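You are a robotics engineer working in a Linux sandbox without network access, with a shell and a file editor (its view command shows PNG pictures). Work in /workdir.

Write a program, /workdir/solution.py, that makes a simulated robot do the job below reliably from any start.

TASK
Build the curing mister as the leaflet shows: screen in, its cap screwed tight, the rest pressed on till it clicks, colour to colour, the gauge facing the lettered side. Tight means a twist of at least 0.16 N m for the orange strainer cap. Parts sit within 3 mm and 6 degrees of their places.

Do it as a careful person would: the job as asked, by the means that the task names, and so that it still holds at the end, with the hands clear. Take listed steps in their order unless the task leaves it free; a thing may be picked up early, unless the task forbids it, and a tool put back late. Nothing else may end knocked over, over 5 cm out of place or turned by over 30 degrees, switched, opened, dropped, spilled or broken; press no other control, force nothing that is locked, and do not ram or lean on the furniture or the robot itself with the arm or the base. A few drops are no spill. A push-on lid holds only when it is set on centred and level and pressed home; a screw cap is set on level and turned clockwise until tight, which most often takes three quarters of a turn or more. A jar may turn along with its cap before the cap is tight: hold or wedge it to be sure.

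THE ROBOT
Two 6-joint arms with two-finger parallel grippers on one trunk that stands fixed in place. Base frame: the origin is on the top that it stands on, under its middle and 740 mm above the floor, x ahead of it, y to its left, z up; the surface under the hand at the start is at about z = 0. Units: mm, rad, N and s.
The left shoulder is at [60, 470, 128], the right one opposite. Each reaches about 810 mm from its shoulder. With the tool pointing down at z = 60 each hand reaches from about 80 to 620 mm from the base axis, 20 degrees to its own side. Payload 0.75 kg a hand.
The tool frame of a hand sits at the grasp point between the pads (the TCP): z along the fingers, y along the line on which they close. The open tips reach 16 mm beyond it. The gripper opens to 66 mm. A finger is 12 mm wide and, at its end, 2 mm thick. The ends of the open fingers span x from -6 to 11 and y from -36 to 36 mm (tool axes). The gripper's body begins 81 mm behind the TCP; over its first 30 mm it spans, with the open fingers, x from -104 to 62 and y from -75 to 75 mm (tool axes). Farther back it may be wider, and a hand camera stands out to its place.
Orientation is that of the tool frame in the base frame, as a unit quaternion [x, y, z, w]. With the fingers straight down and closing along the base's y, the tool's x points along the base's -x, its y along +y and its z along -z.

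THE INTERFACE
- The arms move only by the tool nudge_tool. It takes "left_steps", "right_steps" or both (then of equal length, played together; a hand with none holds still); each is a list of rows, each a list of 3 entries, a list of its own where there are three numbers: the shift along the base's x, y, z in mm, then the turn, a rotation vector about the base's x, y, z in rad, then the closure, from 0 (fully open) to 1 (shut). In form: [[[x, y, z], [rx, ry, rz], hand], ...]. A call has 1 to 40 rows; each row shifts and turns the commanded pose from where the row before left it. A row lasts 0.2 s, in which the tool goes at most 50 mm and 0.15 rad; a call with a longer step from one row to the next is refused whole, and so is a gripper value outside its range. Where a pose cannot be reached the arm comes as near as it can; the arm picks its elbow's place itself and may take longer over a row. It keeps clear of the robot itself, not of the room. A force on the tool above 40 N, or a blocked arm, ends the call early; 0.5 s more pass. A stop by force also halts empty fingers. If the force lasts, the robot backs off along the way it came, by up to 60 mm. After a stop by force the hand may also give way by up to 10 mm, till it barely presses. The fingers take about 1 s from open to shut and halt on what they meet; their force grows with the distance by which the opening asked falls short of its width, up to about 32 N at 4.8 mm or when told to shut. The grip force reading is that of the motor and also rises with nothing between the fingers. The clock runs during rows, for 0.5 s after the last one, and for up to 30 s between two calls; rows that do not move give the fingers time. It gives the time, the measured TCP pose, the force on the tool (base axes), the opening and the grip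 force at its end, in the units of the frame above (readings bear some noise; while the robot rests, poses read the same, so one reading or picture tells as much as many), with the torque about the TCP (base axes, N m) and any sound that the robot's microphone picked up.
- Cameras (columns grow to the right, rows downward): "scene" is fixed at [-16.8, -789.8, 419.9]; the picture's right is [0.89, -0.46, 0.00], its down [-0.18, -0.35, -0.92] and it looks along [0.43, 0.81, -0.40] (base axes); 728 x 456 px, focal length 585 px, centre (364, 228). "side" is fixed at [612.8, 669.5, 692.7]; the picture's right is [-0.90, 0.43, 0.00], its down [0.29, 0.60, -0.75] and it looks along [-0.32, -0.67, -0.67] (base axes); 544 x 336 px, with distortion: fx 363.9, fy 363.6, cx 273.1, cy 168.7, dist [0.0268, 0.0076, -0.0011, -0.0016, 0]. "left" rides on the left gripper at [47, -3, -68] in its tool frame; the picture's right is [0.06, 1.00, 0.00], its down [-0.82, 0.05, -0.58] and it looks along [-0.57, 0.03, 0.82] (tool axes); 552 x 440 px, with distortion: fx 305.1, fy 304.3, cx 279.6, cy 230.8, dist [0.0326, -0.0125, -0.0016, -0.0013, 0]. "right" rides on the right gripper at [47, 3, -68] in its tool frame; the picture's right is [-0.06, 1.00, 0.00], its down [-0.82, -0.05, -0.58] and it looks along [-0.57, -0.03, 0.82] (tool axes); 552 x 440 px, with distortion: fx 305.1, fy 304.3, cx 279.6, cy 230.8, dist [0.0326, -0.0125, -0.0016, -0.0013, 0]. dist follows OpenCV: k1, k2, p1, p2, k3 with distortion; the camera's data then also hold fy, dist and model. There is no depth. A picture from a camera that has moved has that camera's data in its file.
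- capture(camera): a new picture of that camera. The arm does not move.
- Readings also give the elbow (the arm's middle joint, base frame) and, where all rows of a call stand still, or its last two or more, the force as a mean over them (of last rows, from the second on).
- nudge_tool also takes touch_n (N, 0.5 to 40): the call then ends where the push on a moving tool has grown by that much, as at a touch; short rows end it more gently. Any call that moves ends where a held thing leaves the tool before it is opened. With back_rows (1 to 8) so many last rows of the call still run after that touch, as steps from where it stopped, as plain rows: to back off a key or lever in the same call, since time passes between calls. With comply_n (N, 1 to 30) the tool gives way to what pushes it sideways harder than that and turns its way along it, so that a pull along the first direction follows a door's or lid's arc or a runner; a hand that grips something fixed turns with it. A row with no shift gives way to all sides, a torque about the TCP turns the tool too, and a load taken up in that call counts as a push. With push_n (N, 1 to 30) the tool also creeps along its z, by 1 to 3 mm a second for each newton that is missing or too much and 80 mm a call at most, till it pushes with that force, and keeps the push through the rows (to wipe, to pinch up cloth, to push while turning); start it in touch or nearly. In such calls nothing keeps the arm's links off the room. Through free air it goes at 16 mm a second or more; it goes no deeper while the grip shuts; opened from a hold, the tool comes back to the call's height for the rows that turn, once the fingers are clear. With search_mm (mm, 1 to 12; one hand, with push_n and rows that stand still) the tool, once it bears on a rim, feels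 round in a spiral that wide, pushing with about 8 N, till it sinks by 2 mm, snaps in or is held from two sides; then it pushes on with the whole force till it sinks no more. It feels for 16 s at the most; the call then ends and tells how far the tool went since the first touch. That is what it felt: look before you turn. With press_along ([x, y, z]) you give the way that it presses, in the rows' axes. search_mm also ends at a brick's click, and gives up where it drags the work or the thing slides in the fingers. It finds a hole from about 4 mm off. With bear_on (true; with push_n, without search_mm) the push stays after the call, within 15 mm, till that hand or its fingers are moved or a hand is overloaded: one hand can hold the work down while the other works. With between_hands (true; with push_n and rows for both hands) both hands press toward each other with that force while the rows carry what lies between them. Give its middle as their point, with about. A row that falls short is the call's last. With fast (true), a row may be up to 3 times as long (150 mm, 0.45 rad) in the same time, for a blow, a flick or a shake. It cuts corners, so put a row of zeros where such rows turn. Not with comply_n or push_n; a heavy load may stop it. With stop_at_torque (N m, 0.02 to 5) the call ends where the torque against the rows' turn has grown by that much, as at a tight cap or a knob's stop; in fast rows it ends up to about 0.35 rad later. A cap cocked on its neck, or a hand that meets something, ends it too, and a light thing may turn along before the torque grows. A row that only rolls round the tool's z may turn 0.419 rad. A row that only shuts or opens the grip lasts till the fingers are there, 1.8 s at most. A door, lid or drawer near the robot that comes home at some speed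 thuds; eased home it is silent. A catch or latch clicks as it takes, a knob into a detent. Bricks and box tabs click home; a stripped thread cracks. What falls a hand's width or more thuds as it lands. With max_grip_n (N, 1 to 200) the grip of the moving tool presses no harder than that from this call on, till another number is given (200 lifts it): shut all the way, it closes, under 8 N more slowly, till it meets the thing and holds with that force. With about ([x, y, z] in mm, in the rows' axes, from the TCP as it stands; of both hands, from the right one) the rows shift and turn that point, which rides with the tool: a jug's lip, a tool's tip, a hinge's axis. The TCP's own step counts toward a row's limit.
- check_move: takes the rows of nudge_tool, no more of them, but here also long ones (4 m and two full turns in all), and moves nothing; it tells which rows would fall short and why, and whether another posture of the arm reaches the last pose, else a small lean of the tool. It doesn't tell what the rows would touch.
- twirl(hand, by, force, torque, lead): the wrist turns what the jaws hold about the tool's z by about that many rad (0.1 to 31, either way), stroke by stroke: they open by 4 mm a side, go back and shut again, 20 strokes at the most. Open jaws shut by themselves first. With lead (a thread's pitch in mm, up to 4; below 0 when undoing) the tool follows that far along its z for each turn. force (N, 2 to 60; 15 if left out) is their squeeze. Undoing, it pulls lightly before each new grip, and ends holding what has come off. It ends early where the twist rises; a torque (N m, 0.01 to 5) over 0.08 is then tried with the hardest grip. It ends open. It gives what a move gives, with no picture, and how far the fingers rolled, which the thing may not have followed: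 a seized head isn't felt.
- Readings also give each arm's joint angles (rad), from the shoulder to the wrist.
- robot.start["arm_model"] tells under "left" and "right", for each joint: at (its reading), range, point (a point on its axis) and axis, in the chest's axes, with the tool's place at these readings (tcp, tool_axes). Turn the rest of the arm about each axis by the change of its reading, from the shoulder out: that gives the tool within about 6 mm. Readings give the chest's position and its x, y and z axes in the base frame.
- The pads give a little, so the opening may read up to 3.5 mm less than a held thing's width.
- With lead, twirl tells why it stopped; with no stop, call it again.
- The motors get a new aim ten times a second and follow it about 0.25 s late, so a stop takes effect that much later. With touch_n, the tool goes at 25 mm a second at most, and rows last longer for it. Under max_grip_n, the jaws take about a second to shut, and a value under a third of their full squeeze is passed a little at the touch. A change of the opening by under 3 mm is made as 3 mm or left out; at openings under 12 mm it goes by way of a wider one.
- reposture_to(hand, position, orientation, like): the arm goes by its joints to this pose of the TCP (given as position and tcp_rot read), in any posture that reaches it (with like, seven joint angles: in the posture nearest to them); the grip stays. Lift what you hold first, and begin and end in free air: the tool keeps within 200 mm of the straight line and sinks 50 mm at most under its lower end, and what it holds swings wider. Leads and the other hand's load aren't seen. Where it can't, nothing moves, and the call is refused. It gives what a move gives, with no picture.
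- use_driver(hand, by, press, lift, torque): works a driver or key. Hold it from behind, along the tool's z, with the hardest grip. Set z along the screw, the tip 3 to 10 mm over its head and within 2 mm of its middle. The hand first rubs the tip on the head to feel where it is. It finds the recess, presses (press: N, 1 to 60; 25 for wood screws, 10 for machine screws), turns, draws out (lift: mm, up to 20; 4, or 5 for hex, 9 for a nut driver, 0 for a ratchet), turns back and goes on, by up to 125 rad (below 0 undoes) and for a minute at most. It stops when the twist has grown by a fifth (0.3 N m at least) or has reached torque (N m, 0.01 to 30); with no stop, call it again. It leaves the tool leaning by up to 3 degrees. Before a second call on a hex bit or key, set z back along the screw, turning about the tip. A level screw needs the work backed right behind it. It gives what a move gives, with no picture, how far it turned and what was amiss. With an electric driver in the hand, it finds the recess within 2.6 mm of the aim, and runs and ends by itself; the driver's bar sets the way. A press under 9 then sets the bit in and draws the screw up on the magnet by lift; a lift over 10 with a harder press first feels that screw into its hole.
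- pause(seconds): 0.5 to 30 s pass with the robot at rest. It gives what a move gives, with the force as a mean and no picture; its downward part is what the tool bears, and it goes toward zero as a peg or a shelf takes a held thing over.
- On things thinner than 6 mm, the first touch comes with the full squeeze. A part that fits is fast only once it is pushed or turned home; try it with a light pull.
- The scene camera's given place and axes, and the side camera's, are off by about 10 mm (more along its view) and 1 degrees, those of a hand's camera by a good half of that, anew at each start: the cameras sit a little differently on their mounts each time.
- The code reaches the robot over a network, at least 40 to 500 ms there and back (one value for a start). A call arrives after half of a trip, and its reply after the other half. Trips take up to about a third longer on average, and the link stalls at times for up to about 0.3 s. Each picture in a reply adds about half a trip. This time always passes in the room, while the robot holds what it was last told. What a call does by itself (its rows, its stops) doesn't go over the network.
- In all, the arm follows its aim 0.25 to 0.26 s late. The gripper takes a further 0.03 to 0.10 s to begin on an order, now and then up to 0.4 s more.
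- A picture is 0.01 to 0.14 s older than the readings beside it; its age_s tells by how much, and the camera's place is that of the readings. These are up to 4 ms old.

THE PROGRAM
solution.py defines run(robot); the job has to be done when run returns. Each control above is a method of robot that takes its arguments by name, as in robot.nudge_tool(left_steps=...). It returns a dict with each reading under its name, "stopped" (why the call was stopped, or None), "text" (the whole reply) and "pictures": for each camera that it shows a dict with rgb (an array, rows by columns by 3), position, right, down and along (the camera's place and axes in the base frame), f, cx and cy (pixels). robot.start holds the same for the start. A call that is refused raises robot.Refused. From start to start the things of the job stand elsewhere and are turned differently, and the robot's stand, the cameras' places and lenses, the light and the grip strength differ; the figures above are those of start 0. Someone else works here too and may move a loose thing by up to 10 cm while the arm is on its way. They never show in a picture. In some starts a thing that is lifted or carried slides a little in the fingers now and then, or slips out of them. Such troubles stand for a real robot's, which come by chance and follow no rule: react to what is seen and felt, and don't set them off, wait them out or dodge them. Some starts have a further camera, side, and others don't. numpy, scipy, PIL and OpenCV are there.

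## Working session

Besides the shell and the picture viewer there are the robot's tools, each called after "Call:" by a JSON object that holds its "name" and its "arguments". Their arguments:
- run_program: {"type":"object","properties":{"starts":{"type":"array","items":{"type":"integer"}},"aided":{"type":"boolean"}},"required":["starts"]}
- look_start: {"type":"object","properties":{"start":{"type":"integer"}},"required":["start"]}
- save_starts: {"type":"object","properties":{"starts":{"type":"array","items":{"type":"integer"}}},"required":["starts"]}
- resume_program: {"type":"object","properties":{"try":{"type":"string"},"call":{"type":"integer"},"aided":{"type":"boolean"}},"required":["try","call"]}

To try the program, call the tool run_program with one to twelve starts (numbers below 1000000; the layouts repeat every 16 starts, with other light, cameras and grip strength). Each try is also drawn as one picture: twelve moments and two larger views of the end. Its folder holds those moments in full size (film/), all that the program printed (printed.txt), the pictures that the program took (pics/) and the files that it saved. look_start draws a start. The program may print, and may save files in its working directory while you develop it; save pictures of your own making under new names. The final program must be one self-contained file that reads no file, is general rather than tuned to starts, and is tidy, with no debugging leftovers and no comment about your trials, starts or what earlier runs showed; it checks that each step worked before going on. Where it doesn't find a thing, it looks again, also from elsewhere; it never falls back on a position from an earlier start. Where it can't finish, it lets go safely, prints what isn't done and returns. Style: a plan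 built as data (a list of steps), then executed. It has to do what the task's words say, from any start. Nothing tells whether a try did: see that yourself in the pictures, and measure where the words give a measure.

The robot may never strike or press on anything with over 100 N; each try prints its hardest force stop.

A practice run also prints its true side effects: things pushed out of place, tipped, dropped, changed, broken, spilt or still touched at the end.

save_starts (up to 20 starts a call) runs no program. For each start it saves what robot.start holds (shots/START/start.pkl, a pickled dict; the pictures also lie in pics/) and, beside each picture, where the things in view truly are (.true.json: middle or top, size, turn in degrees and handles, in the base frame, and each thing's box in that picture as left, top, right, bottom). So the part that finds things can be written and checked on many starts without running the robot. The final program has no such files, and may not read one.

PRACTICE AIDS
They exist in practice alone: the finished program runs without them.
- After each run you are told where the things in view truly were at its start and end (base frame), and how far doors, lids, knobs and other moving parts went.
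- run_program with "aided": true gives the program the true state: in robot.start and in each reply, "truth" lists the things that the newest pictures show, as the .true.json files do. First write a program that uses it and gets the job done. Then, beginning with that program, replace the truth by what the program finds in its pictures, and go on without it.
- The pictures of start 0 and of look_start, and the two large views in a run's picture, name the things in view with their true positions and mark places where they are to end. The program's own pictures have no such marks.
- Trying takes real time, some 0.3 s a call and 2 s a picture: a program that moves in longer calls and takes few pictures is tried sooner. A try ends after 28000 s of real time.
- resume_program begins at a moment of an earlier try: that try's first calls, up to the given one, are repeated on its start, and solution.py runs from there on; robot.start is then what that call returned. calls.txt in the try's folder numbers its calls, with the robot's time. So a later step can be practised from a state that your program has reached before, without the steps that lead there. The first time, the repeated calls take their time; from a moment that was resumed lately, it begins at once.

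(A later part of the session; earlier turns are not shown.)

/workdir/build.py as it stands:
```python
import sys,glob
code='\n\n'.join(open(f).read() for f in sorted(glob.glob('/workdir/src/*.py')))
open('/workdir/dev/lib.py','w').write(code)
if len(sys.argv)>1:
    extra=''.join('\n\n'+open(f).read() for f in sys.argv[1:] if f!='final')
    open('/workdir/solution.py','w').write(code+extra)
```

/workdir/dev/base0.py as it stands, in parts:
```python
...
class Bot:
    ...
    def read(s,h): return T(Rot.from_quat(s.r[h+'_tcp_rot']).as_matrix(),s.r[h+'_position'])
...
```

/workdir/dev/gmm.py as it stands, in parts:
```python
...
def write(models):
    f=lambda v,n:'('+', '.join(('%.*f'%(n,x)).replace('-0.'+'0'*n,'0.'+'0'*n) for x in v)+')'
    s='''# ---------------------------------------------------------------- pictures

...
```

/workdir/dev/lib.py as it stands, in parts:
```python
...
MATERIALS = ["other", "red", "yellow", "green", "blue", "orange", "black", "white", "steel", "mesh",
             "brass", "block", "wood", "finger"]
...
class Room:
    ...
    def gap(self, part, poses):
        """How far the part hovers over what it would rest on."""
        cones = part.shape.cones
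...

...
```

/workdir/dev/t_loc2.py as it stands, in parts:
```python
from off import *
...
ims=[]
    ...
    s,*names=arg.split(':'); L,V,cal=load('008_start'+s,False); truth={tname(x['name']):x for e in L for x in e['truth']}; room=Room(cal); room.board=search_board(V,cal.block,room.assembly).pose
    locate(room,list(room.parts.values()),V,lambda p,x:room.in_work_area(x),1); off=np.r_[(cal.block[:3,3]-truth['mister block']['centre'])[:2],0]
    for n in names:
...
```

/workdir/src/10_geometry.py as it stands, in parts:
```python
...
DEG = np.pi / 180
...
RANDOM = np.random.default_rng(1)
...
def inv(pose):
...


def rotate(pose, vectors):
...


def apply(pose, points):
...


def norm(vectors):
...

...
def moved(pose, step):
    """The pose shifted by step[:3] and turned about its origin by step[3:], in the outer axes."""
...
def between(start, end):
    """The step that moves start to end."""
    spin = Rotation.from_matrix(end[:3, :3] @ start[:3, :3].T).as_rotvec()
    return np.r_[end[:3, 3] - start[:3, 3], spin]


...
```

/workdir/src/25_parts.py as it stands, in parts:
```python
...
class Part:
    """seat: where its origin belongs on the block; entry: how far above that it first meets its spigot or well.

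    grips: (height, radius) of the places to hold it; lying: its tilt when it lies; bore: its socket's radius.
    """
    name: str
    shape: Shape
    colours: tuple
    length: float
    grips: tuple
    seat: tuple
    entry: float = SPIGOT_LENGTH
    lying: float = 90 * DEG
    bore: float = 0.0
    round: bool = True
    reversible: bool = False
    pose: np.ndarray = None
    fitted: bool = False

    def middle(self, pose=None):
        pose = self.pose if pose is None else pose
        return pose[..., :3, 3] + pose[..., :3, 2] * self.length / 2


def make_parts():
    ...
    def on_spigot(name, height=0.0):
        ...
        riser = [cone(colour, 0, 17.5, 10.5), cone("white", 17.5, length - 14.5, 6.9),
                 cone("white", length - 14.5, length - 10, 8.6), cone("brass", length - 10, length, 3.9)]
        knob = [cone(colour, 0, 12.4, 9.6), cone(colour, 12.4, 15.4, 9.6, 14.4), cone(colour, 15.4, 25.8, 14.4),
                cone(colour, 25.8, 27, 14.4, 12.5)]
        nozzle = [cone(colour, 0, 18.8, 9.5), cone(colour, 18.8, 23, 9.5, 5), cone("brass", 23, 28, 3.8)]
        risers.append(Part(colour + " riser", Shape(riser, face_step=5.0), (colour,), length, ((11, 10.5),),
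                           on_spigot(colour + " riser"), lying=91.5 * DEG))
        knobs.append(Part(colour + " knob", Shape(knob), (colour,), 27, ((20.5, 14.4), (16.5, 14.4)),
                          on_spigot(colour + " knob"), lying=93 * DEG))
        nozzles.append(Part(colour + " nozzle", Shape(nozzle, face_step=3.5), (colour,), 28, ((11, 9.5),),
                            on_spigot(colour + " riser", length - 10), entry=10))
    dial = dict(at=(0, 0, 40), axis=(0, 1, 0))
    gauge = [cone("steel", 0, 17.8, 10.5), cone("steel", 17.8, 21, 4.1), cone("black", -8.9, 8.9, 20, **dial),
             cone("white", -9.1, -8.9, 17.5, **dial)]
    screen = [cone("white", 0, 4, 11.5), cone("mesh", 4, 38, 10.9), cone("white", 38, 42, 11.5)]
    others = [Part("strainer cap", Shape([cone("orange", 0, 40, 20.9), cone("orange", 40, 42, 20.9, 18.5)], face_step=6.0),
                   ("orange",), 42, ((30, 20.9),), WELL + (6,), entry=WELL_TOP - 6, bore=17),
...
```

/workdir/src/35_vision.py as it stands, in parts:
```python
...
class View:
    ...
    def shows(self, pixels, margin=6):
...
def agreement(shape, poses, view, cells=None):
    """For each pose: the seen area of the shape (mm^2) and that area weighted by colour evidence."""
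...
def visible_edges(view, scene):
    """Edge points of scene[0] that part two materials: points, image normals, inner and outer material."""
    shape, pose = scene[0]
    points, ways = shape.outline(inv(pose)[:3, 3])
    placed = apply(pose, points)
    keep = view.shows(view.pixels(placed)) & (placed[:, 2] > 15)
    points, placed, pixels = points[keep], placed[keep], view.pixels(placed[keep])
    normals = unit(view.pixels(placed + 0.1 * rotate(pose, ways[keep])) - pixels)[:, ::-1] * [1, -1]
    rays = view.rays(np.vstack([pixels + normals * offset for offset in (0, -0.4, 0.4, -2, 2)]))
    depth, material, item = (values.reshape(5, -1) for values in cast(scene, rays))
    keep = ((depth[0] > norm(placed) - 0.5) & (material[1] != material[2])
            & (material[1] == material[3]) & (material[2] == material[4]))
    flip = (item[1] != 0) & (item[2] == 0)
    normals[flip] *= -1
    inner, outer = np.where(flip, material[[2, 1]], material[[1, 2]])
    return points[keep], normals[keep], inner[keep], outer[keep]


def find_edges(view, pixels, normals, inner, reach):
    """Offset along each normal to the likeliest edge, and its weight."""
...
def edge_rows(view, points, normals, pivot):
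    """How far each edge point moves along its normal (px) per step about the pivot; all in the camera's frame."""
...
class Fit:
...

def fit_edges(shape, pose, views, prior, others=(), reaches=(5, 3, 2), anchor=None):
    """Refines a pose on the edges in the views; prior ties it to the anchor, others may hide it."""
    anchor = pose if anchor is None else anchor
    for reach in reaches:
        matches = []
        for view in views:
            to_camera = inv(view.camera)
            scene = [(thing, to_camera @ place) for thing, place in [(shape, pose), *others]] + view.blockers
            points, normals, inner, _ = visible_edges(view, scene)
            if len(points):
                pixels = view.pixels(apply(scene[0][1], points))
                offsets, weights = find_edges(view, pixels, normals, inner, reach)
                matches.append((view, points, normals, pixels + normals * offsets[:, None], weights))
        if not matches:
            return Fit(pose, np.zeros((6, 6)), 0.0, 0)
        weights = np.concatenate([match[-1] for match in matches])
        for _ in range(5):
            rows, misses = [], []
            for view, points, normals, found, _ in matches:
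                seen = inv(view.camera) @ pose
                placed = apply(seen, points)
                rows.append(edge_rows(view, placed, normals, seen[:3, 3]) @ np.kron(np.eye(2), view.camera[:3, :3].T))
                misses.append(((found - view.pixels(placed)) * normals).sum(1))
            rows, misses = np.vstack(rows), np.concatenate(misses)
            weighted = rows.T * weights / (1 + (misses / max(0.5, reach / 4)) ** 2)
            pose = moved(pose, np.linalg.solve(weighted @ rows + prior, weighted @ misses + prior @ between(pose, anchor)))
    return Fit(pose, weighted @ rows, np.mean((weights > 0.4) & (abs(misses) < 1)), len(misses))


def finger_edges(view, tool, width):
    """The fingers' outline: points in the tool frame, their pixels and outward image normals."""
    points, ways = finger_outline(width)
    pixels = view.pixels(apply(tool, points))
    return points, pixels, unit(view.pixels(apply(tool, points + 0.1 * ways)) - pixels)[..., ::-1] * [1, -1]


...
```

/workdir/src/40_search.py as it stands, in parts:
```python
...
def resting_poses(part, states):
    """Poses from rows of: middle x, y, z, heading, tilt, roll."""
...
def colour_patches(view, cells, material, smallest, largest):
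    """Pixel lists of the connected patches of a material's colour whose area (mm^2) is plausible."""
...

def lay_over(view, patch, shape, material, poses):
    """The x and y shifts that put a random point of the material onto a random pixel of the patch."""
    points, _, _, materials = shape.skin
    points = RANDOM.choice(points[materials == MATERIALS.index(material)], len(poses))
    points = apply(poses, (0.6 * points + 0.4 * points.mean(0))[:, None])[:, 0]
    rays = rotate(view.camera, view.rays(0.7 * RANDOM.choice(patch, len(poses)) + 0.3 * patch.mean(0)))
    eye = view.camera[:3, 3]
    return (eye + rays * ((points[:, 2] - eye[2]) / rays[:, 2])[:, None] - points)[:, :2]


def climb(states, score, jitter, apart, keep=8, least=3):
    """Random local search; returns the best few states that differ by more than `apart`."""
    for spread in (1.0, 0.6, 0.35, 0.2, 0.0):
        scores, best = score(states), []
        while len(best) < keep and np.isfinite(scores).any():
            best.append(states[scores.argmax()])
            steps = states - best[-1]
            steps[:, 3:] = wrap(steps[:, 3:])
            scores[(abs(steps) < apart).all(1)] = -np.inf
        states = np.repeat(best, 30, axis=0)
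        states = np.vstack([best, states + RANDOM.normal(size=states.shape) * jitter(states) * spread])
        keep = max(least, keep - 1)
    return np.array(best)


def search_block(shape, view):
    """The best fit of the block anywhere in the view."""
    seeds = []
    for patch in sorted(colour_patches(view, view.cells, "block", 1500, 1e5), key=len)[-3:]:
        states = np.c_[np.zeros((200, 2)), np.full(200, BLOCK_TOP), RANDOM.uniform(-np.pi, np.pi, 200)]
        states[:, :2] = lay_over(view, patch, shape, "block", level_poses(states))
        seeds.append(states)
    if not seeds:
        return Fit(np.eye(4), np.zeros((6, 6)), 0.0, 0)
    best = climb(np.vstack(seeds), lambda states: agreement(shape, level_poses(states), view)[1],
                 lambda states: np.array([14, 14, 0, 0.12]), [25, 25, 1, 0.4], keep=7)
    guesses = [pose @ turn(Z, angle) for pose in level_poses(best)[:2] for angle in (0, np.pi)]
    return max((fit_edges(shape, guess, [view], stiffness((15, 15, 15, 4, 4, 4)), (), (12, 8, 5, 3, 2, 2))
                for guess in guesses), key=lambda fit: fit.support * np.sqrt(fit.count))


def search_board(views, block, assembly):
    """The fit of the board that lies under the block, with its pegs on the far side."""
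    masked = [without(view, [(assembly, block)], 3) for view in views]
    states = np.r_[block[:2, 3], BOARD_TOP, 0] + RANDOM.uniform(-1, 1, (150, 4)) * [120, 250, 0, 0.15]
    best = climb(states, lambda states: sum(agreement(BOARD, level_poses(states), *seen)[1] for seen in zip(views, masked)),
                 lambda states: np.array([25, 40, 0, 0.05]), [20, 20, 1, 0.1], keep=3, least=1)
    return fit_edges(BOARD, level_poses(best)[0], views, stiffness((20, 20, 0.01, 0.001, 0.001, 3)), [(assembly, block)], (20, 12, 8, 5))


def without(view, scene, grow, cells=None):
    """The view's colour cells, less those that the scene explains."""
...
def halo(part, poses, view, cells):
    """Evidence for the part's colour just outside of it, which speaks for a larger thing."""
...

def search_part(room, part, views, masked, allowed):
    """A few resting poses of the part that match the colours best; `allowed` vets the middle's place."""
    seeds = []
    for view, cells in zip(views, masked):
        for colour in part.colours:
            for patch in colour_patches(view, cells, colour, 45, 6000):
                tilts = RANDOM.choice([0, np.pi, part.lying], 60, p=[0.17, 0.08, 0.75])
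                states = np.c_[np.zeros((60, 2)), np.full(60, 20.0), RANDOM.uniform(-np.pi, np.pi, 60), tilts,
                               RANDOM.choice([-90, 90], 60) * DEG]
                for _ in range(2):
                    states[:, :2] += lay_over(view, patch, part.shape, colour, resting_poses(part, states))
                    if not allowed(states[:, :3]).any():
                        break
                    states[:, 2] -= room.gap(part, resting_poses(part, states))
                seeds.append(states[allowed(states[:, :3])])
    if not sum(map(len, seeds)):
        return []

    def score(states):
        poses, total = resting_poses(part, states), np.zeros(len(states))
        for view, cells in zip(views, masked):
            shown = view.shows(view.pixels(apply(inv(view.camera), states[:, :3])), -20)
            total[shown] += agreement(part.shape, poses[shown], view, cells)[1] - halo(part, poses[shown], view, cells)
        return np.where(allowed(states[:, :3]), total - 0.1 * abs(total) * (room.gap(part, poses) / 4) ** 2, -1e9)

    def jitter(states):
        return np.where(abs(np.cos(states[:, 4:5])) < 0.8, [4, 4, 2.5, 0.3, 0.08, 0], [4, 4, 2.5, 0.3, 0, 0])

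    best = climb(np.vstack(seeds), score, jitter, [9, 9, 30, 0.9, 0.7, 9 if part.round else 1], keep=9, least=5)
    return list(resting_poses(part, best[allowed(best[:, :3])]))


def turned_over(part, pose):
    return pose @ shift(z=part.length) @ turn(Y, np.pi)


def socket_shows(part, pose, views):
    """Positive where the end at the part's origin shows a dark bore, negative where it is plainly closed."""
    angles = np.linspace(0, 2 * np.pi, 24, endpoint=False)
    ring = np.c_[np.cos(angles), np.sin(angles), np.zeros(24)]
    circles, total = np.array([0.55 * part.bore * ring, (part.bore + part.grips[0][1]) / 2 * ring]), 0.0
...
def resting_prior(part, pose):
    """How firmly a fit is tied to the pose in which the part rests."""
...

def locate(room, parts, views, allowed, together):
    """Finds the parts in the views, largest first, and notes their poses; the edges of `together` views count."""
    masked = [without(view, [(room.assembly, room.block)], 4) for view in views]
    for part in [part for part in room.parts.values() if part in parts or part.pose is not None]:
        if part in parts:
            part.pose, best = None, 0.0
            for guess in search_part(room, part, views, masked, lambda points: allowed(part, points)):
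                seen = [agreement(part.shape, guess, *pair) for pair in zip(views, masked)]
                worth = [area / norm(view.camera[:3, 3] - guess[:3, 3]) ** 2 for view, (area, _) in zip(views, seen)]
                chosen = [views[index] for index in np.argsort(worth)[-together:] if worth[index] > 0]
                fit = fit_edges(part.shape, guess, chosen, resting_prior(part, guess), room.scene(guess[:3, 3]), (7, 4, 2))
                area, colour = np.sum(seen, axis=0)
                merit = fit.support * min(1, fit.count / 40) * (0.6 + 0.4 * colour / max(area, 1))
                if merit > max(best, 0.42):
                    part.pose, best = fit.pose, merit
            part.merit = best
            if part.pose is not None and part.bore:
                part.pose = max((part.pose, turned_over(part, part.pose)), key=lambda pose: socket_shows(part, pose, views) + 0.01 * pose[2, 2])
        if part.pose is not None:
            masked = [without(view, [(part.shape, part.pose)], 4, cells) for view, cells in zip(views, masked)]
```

View /workdir/view/m.png

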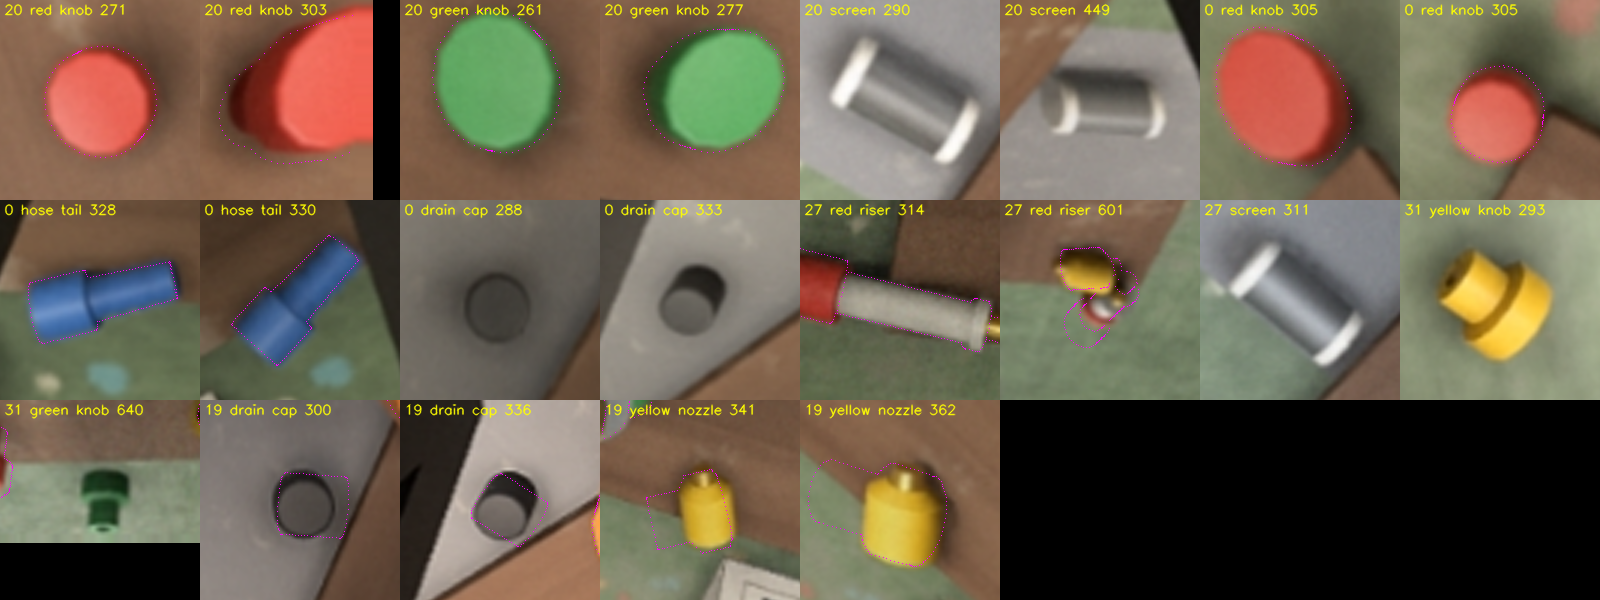

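```bash
cd /workdir; python3 - <<'EOF'
p='/workdir/src/35_vision.py'; s=open(p).read()
a=s.index('def fit_edges('); b=s.index('def finger_edges(')
s=s[:a]+'''def fit_edges(shape, pose, views, prior, others=(), reaches=(5, 3, 2), anchor=None, play=0.01):
    """Refines a pose on the edges in the views.

    The prior ties it to the anchor, the others may hide it, and each view may be off by `play` pixels.
    """
    anchor, slips = pose if anchor is None else anchor, np.zeros(2 * len(views))
    ties = np.diag(np.r_[np.zeros(6), np.full(len(slips), play ** -2.0)])
    ties[:6, :6] = prior
    for reach in reaches:
        matches = []
        for index, view in enumerate(views):
            to_camera = inv(view.camera)
            scene = [(thing, to_camera @ place) for thing, place in [(shape, pose), *others]] + view.blockers
            points, normals, inner = visible_edges(view, scene)
            if len(points):
                pixels = view.pixels(apply(scene[0][1], points)) + slips[2 * index:][:2]
                offsets, weights = find_edges(view, pixels, normals, inner, reach)
                matches.append((view, points, normals, np.kron(np.eye(len(views))[index], normals),
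                                pixels + normals * offsets[:, None], weights))
        if not matches:
            return Fit(pose, np.zeros((6, 6)), 0.0, 0)
        weights = np.concatenate([match[-1] for match in matches])
        for _ in range(4):
            rows, misses = [], []
            for view, points, normals, slip_rows, found, _ in matches:
                seen = inv(view.camera) @ pose
                placed = apply(seen, points)
                own_rows = edge_rows(view, placed, normals, seen[:3, 3]).reshape(-1, 3) @ view.camera[:3, :3].T
                rows.append(np.hstack([own_rows.reshape(-1, 6), slip_rows]))
                misses.append(((found - view.pixels(placed)) * normals).sum(1) - slip_rows @ slips)
            rows, misses = np.vstack(rows), np.concatenate(misses)
            weighted = rows.T * weights / (1 + (misses / max(0.5, reach / 4)) ** 2)
            step = np.linalg.solve(weighted @ rows + ties, weighted @ misses + ties @ np.r_[between(pose, anchor), -slips])
            pose, slips = moved(pose, step[:6]), slips + step[6:]
    return Fit(pose, (weighted @ rows)[:6, :6], np.mean((weights > 0.4) & (abs(misses) < 1)), len(misses))


'''+s[b:]
s=s.replace('''points, image normals, inner and outer material."""''','''points, outward image normals, inner material."""''')
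s=s.replace('''    inner, outer = np.where(flip, material[[2, 1]], material[[1, 2]])
    return points[keep], normals[keep], inner[keep], outer[keep]''','''    return points[keep], normals[keep], np.where(flip, material[2], material[1])[keep]''')
open(p,'w').write(s)

p='/workdir/src/10_geometry.py'; s=open(p).read()
s=s.replace('''    spin = Rotation.from_matrix(end[:3, :3] @ start[:3, :3].T).as_rotvec()
''','''    spin = Rotation.from_matrix(end[:3, :3] @ start[:3, :3].T).as_rotvec()
''')
open(p,'w').write(s)

p='/workdir/src/40_search.py'; s=open(p).read()
a=s.index('def lay_over('); b=s.index('def climb(')
s=s[:a]+'''def lay_over(view, patch, shape, material, poses):
    """The x and y shifts that put the material, or a piece of it, roughly onto the patch."""
    points, _, _, materials = shape.skin
    pieces = shape.cones[shape.cones[:, 9] == MATERIALS.index(material)]
    centres = np.vstack([pieces[:, :3] + pieces[:, 3:6] * pieces[:, 6:7] / 2, points[materials == MATERIALS.index(material)].mean(0)])
    points = apply(poses, RANDOM.choice(centres, len(poses))[:, None])[:, 0]
    share = RANDOM.random((len(poses), 1)) ** 2
    rays = rotate(view.camera, view.rays(share * RANDOM.choice(patch, len(poses)) + (1 - share) * patch.mean(0)))
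    eye = view.camera[:3, 3]
    return (eye + rays * ((points[:, 2] - eye[2]) / rays[:, 2])[:, None] - points)[:, :2]


'''+s[b:]
s=s.replace('''def climb(states, score, jitter, apart, keep=8, least=3):''','''def climb(states, score, jitter, apart, keep, least=3, tries=30):''').replace("np.repeat(best, 30, axis=0)","np.repeat(best, tries, axis=0)").replace("* jitter(states) * spread","* jitter * spread")
s=s.replace("lambda states: np.array([14, 14, 0, 0.12])","[14, 14, 0, 0.12]").replace("lambda states: np.array([25, 40, 0, 0.05])","[25, 40, 0, 0.05]")
a=s.index('def search_part('); b=s.index('def turned_over(')
s=s[:a]+'''def search_part(room, part, views, masked, allowed):
    """For each way of resting, the poses that match the colours best; `allowed` vets the middle's place."""
    def score(states):
        poses, total = resting_poses(part, states), np.zeros(len(states))
        for view, cells in zip(views, masked):
            shown = view.shows(view.pixels(apply(inv(view.camera), states[:, :3])), -20)
            if shown.any():
                total[shown] += agreement(part.shape, poses[shown], view, cells)[1] - halo(part, poses[shown], view, cells)
        return np.where(allowed(states[:, :3]), total - 0.1 * abs(total) * (room.gap(part, poses) / 4) ** 2, -1e9)

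    def seeds(tilt, count):
        found = [np.zeros((0, 6))]
        for view, colour, patch in patches:
            states = np.c_[np.zeros((count, 2)), np.full(count, 20.0), RANDOM.uniform(-np.pi, np.pi, count),
                           np.full(count, tilt), RANDOM.choice([-90, 90], count) * DEG]
            for _ in range(2):
                states[:, :2] += lay_over(view, patch, part.shape, colour, resting_poses(part, states))
                states[:, 2] -= room.gap(part, resting_poses(part, states)) * RANDOM.choice([1, 1, 1, 0.5], count)
            found.append(states[allowed(states[:, :3])])
        return np.vstack(found)

    def nearly_allowed(view, patch):
        ray, eye = rotate(view.camera, view.rays(patch.mean(0))), view.camera[:3, 3]
        return allowed(eye + ray * (20 - eye[2]) / ray[2] + RANDOM.normal(size=(30, 3)) * [part.length / 3, part.length / 3, 0]).any()

    patches = [(view, colour, patch) for view, cells in zip(views, masked) for colour in part.colours
               for patch in colour_patches(view, cells, colour, 40, 6000) if nearly_allowed(view, patch)]
    spin = 0 if part.round else 0.3
    stances = [(part.lying, 40, [4, 4, 2.5, 0.3, 0.1, 0], 6, 3), (0, 8 if part.round else 24, [4, 4, 2, spin, 0, 0], 3, 2)]
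    stances += [(np.pi, 8, [4, 4, 2, 0, 0, 0], 2, 1)] * part.stands_on_head
    guesses = []
    for tilt, count, jitter, keep, least in stances:
        states = seeds(tilt, count)
        if len(states):
            best = climb(states, score, jitter, [9, 9, 30, 0.9 if jitter[3] else 9, 0.7, 9 if part.round else 1], keep, least, 24)
            guesses += list(zip(score(best), resting_poses(part, best)))
    top = max([value for value, _ in guesses], default=0)
    return [pose for value, pose in guesses if value > min(0.4 * top, top - 300)]


'''+s[b:]
a=s.index('def locate(')
s=s[:a]+'''def judge(room, part, guess, views, masked):
    """The guess refined in the views that show it best, and how well it then fits, from 0 to 1."""
    seen = np.array([agreement(part.shape, guess, *pair) for pair in zip(views, masked)])
    worth = seen[:, 0] / norm(np.array([view.camera[:3, 3] for view in views]) - guess[:3, 3]) ** 2
    chosen = [index for index in np.argsort(worth)[-3:] if worth[index] > 0.25 * worth.max()]
    fit = fit_edges(part.shape, guess, [views[index] for index in chosen], resting_prior(part, guess),
                    room.scene(guess[:3, 3], part), (8, 5, 3, 2), play=0.8)
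    area, colour = seen[chosen].sum(0)
    return fit.support * min(1, fit.count / 40) * (0.7 + 0.3 * colour / max(area, 1)), fit.pose


def locate(room, parts, views, allowed):
    """Notes the poses of those parts that are found in the views, at places that allowed(part, points) admits."""
    masked = [without(view, [(room.assembly, room.block)], 4) for view in views]
    for part in room.parts.values():
        if part in parts:
            guesses = search_part(room, part, views, masked, lambda points: allowed(part, points))
            part.merit, pose = max([judge(room, part, guess, views, masked) for guess in guesses],
                                   key=lambda result: result[0], default=(0, None))
            part.pose = pose if part.merit > 0.4 else None
            if part.pose is not None and part.bore:
                part.pose = max((pose, turned_over(part, pose)), key=lambda way: socket_shows(part, way, views) + 0.01 * way[2, 2])
        if part.pose is not None:
            masked = [without(view, [(part.shape, part.pose)], 4, cells) for view, cells in zip(views, masked)]
'''
open(p,'w').write(s)
p='/workdir/src/25_parts.py'; s=open(p).read()
s=s.replace("    reversible: bool = False\n","    reversible: bool = False\n    stands_on_head: bool = False\n    merit: float = 0.0\n").replace('''on_spigot(colour + " knob"), lying=93 * DEG))''','''on_spigot(colour + " knob"), lying=93 * DEG, stands_on_head=True))''')
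open(p,'w').write(s)
EOF
sed -i 's/room.in_work_area(x),1)/room.in_work_area(x))/' dev/t_loc.py dev/t_loc2.py; python3 build.py; cd dev; OMP_NUM_THREADS=1 python3 t_loc.py
```

```text
0 board [0.41 0.23] 0.3 0.55 0.6s 7.7s ['green riser MISSING', 'strainer cap e[-1. -1. -1.] dt0 m0.43', 'drain cap e[-1. -1. -0.] dt93 m0.66']
17 board [0.4  0.37] 0.5 0.59 0.7s 7.5s []
18 board [0.65 0.87] -0.3 0.55 0.7s 7.9s ['red knob e[239. 115.   4.] dt-179 m0.48', 'red nozzle e[-241. -106.   -6.] dt-89 m0.62']
19 board [1.61 1.42] -0.0 0.50 0.7s 9.0s ['yellow knob e[ 5. -5. -2.] dt-93 m0.46', 'yellow nozzle e[7. 6. 0.] dt0 m0.72']
20 board [ 0.28 -0.52] -0.6 0.71 0.7s 7.1s ['screen MISSING']
21 board [-0.33  3.11] -0.3 0.46 0.7s 8.1s ['green riser e[125. 172. -63.] dt91 m0.41']
22 board [0.77 0.3 ] 0.1 0.85 0.7s 8.3s ['yellow riser MISSING', 'drain cap e[-1.  1.  1.] dt97 m0.62']
25 board [-0.07 -0.75] 0.1 0.73 0.6s 7.8s []
27 board [ 0.09 16.68] 0.4 0.63 0.6s 6.7s ['red riser e[ 2. -0.  1.] dt14 m0.77', 'yellow nozzle e[12. -1. -3.] dt0 m0.78', 'screen MISSING']
28 board [-0.16  0.88] 0.5 0.69 0.7s 8.1s []
30 board [ 0.16 -0.33] 0.2 0.80 0.7s 7.2s []
31 board [0.13 0.23] 0.3 0.50 0.7s 5.9s ['yellow knob MISSING', 'green knob MISSING']
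```

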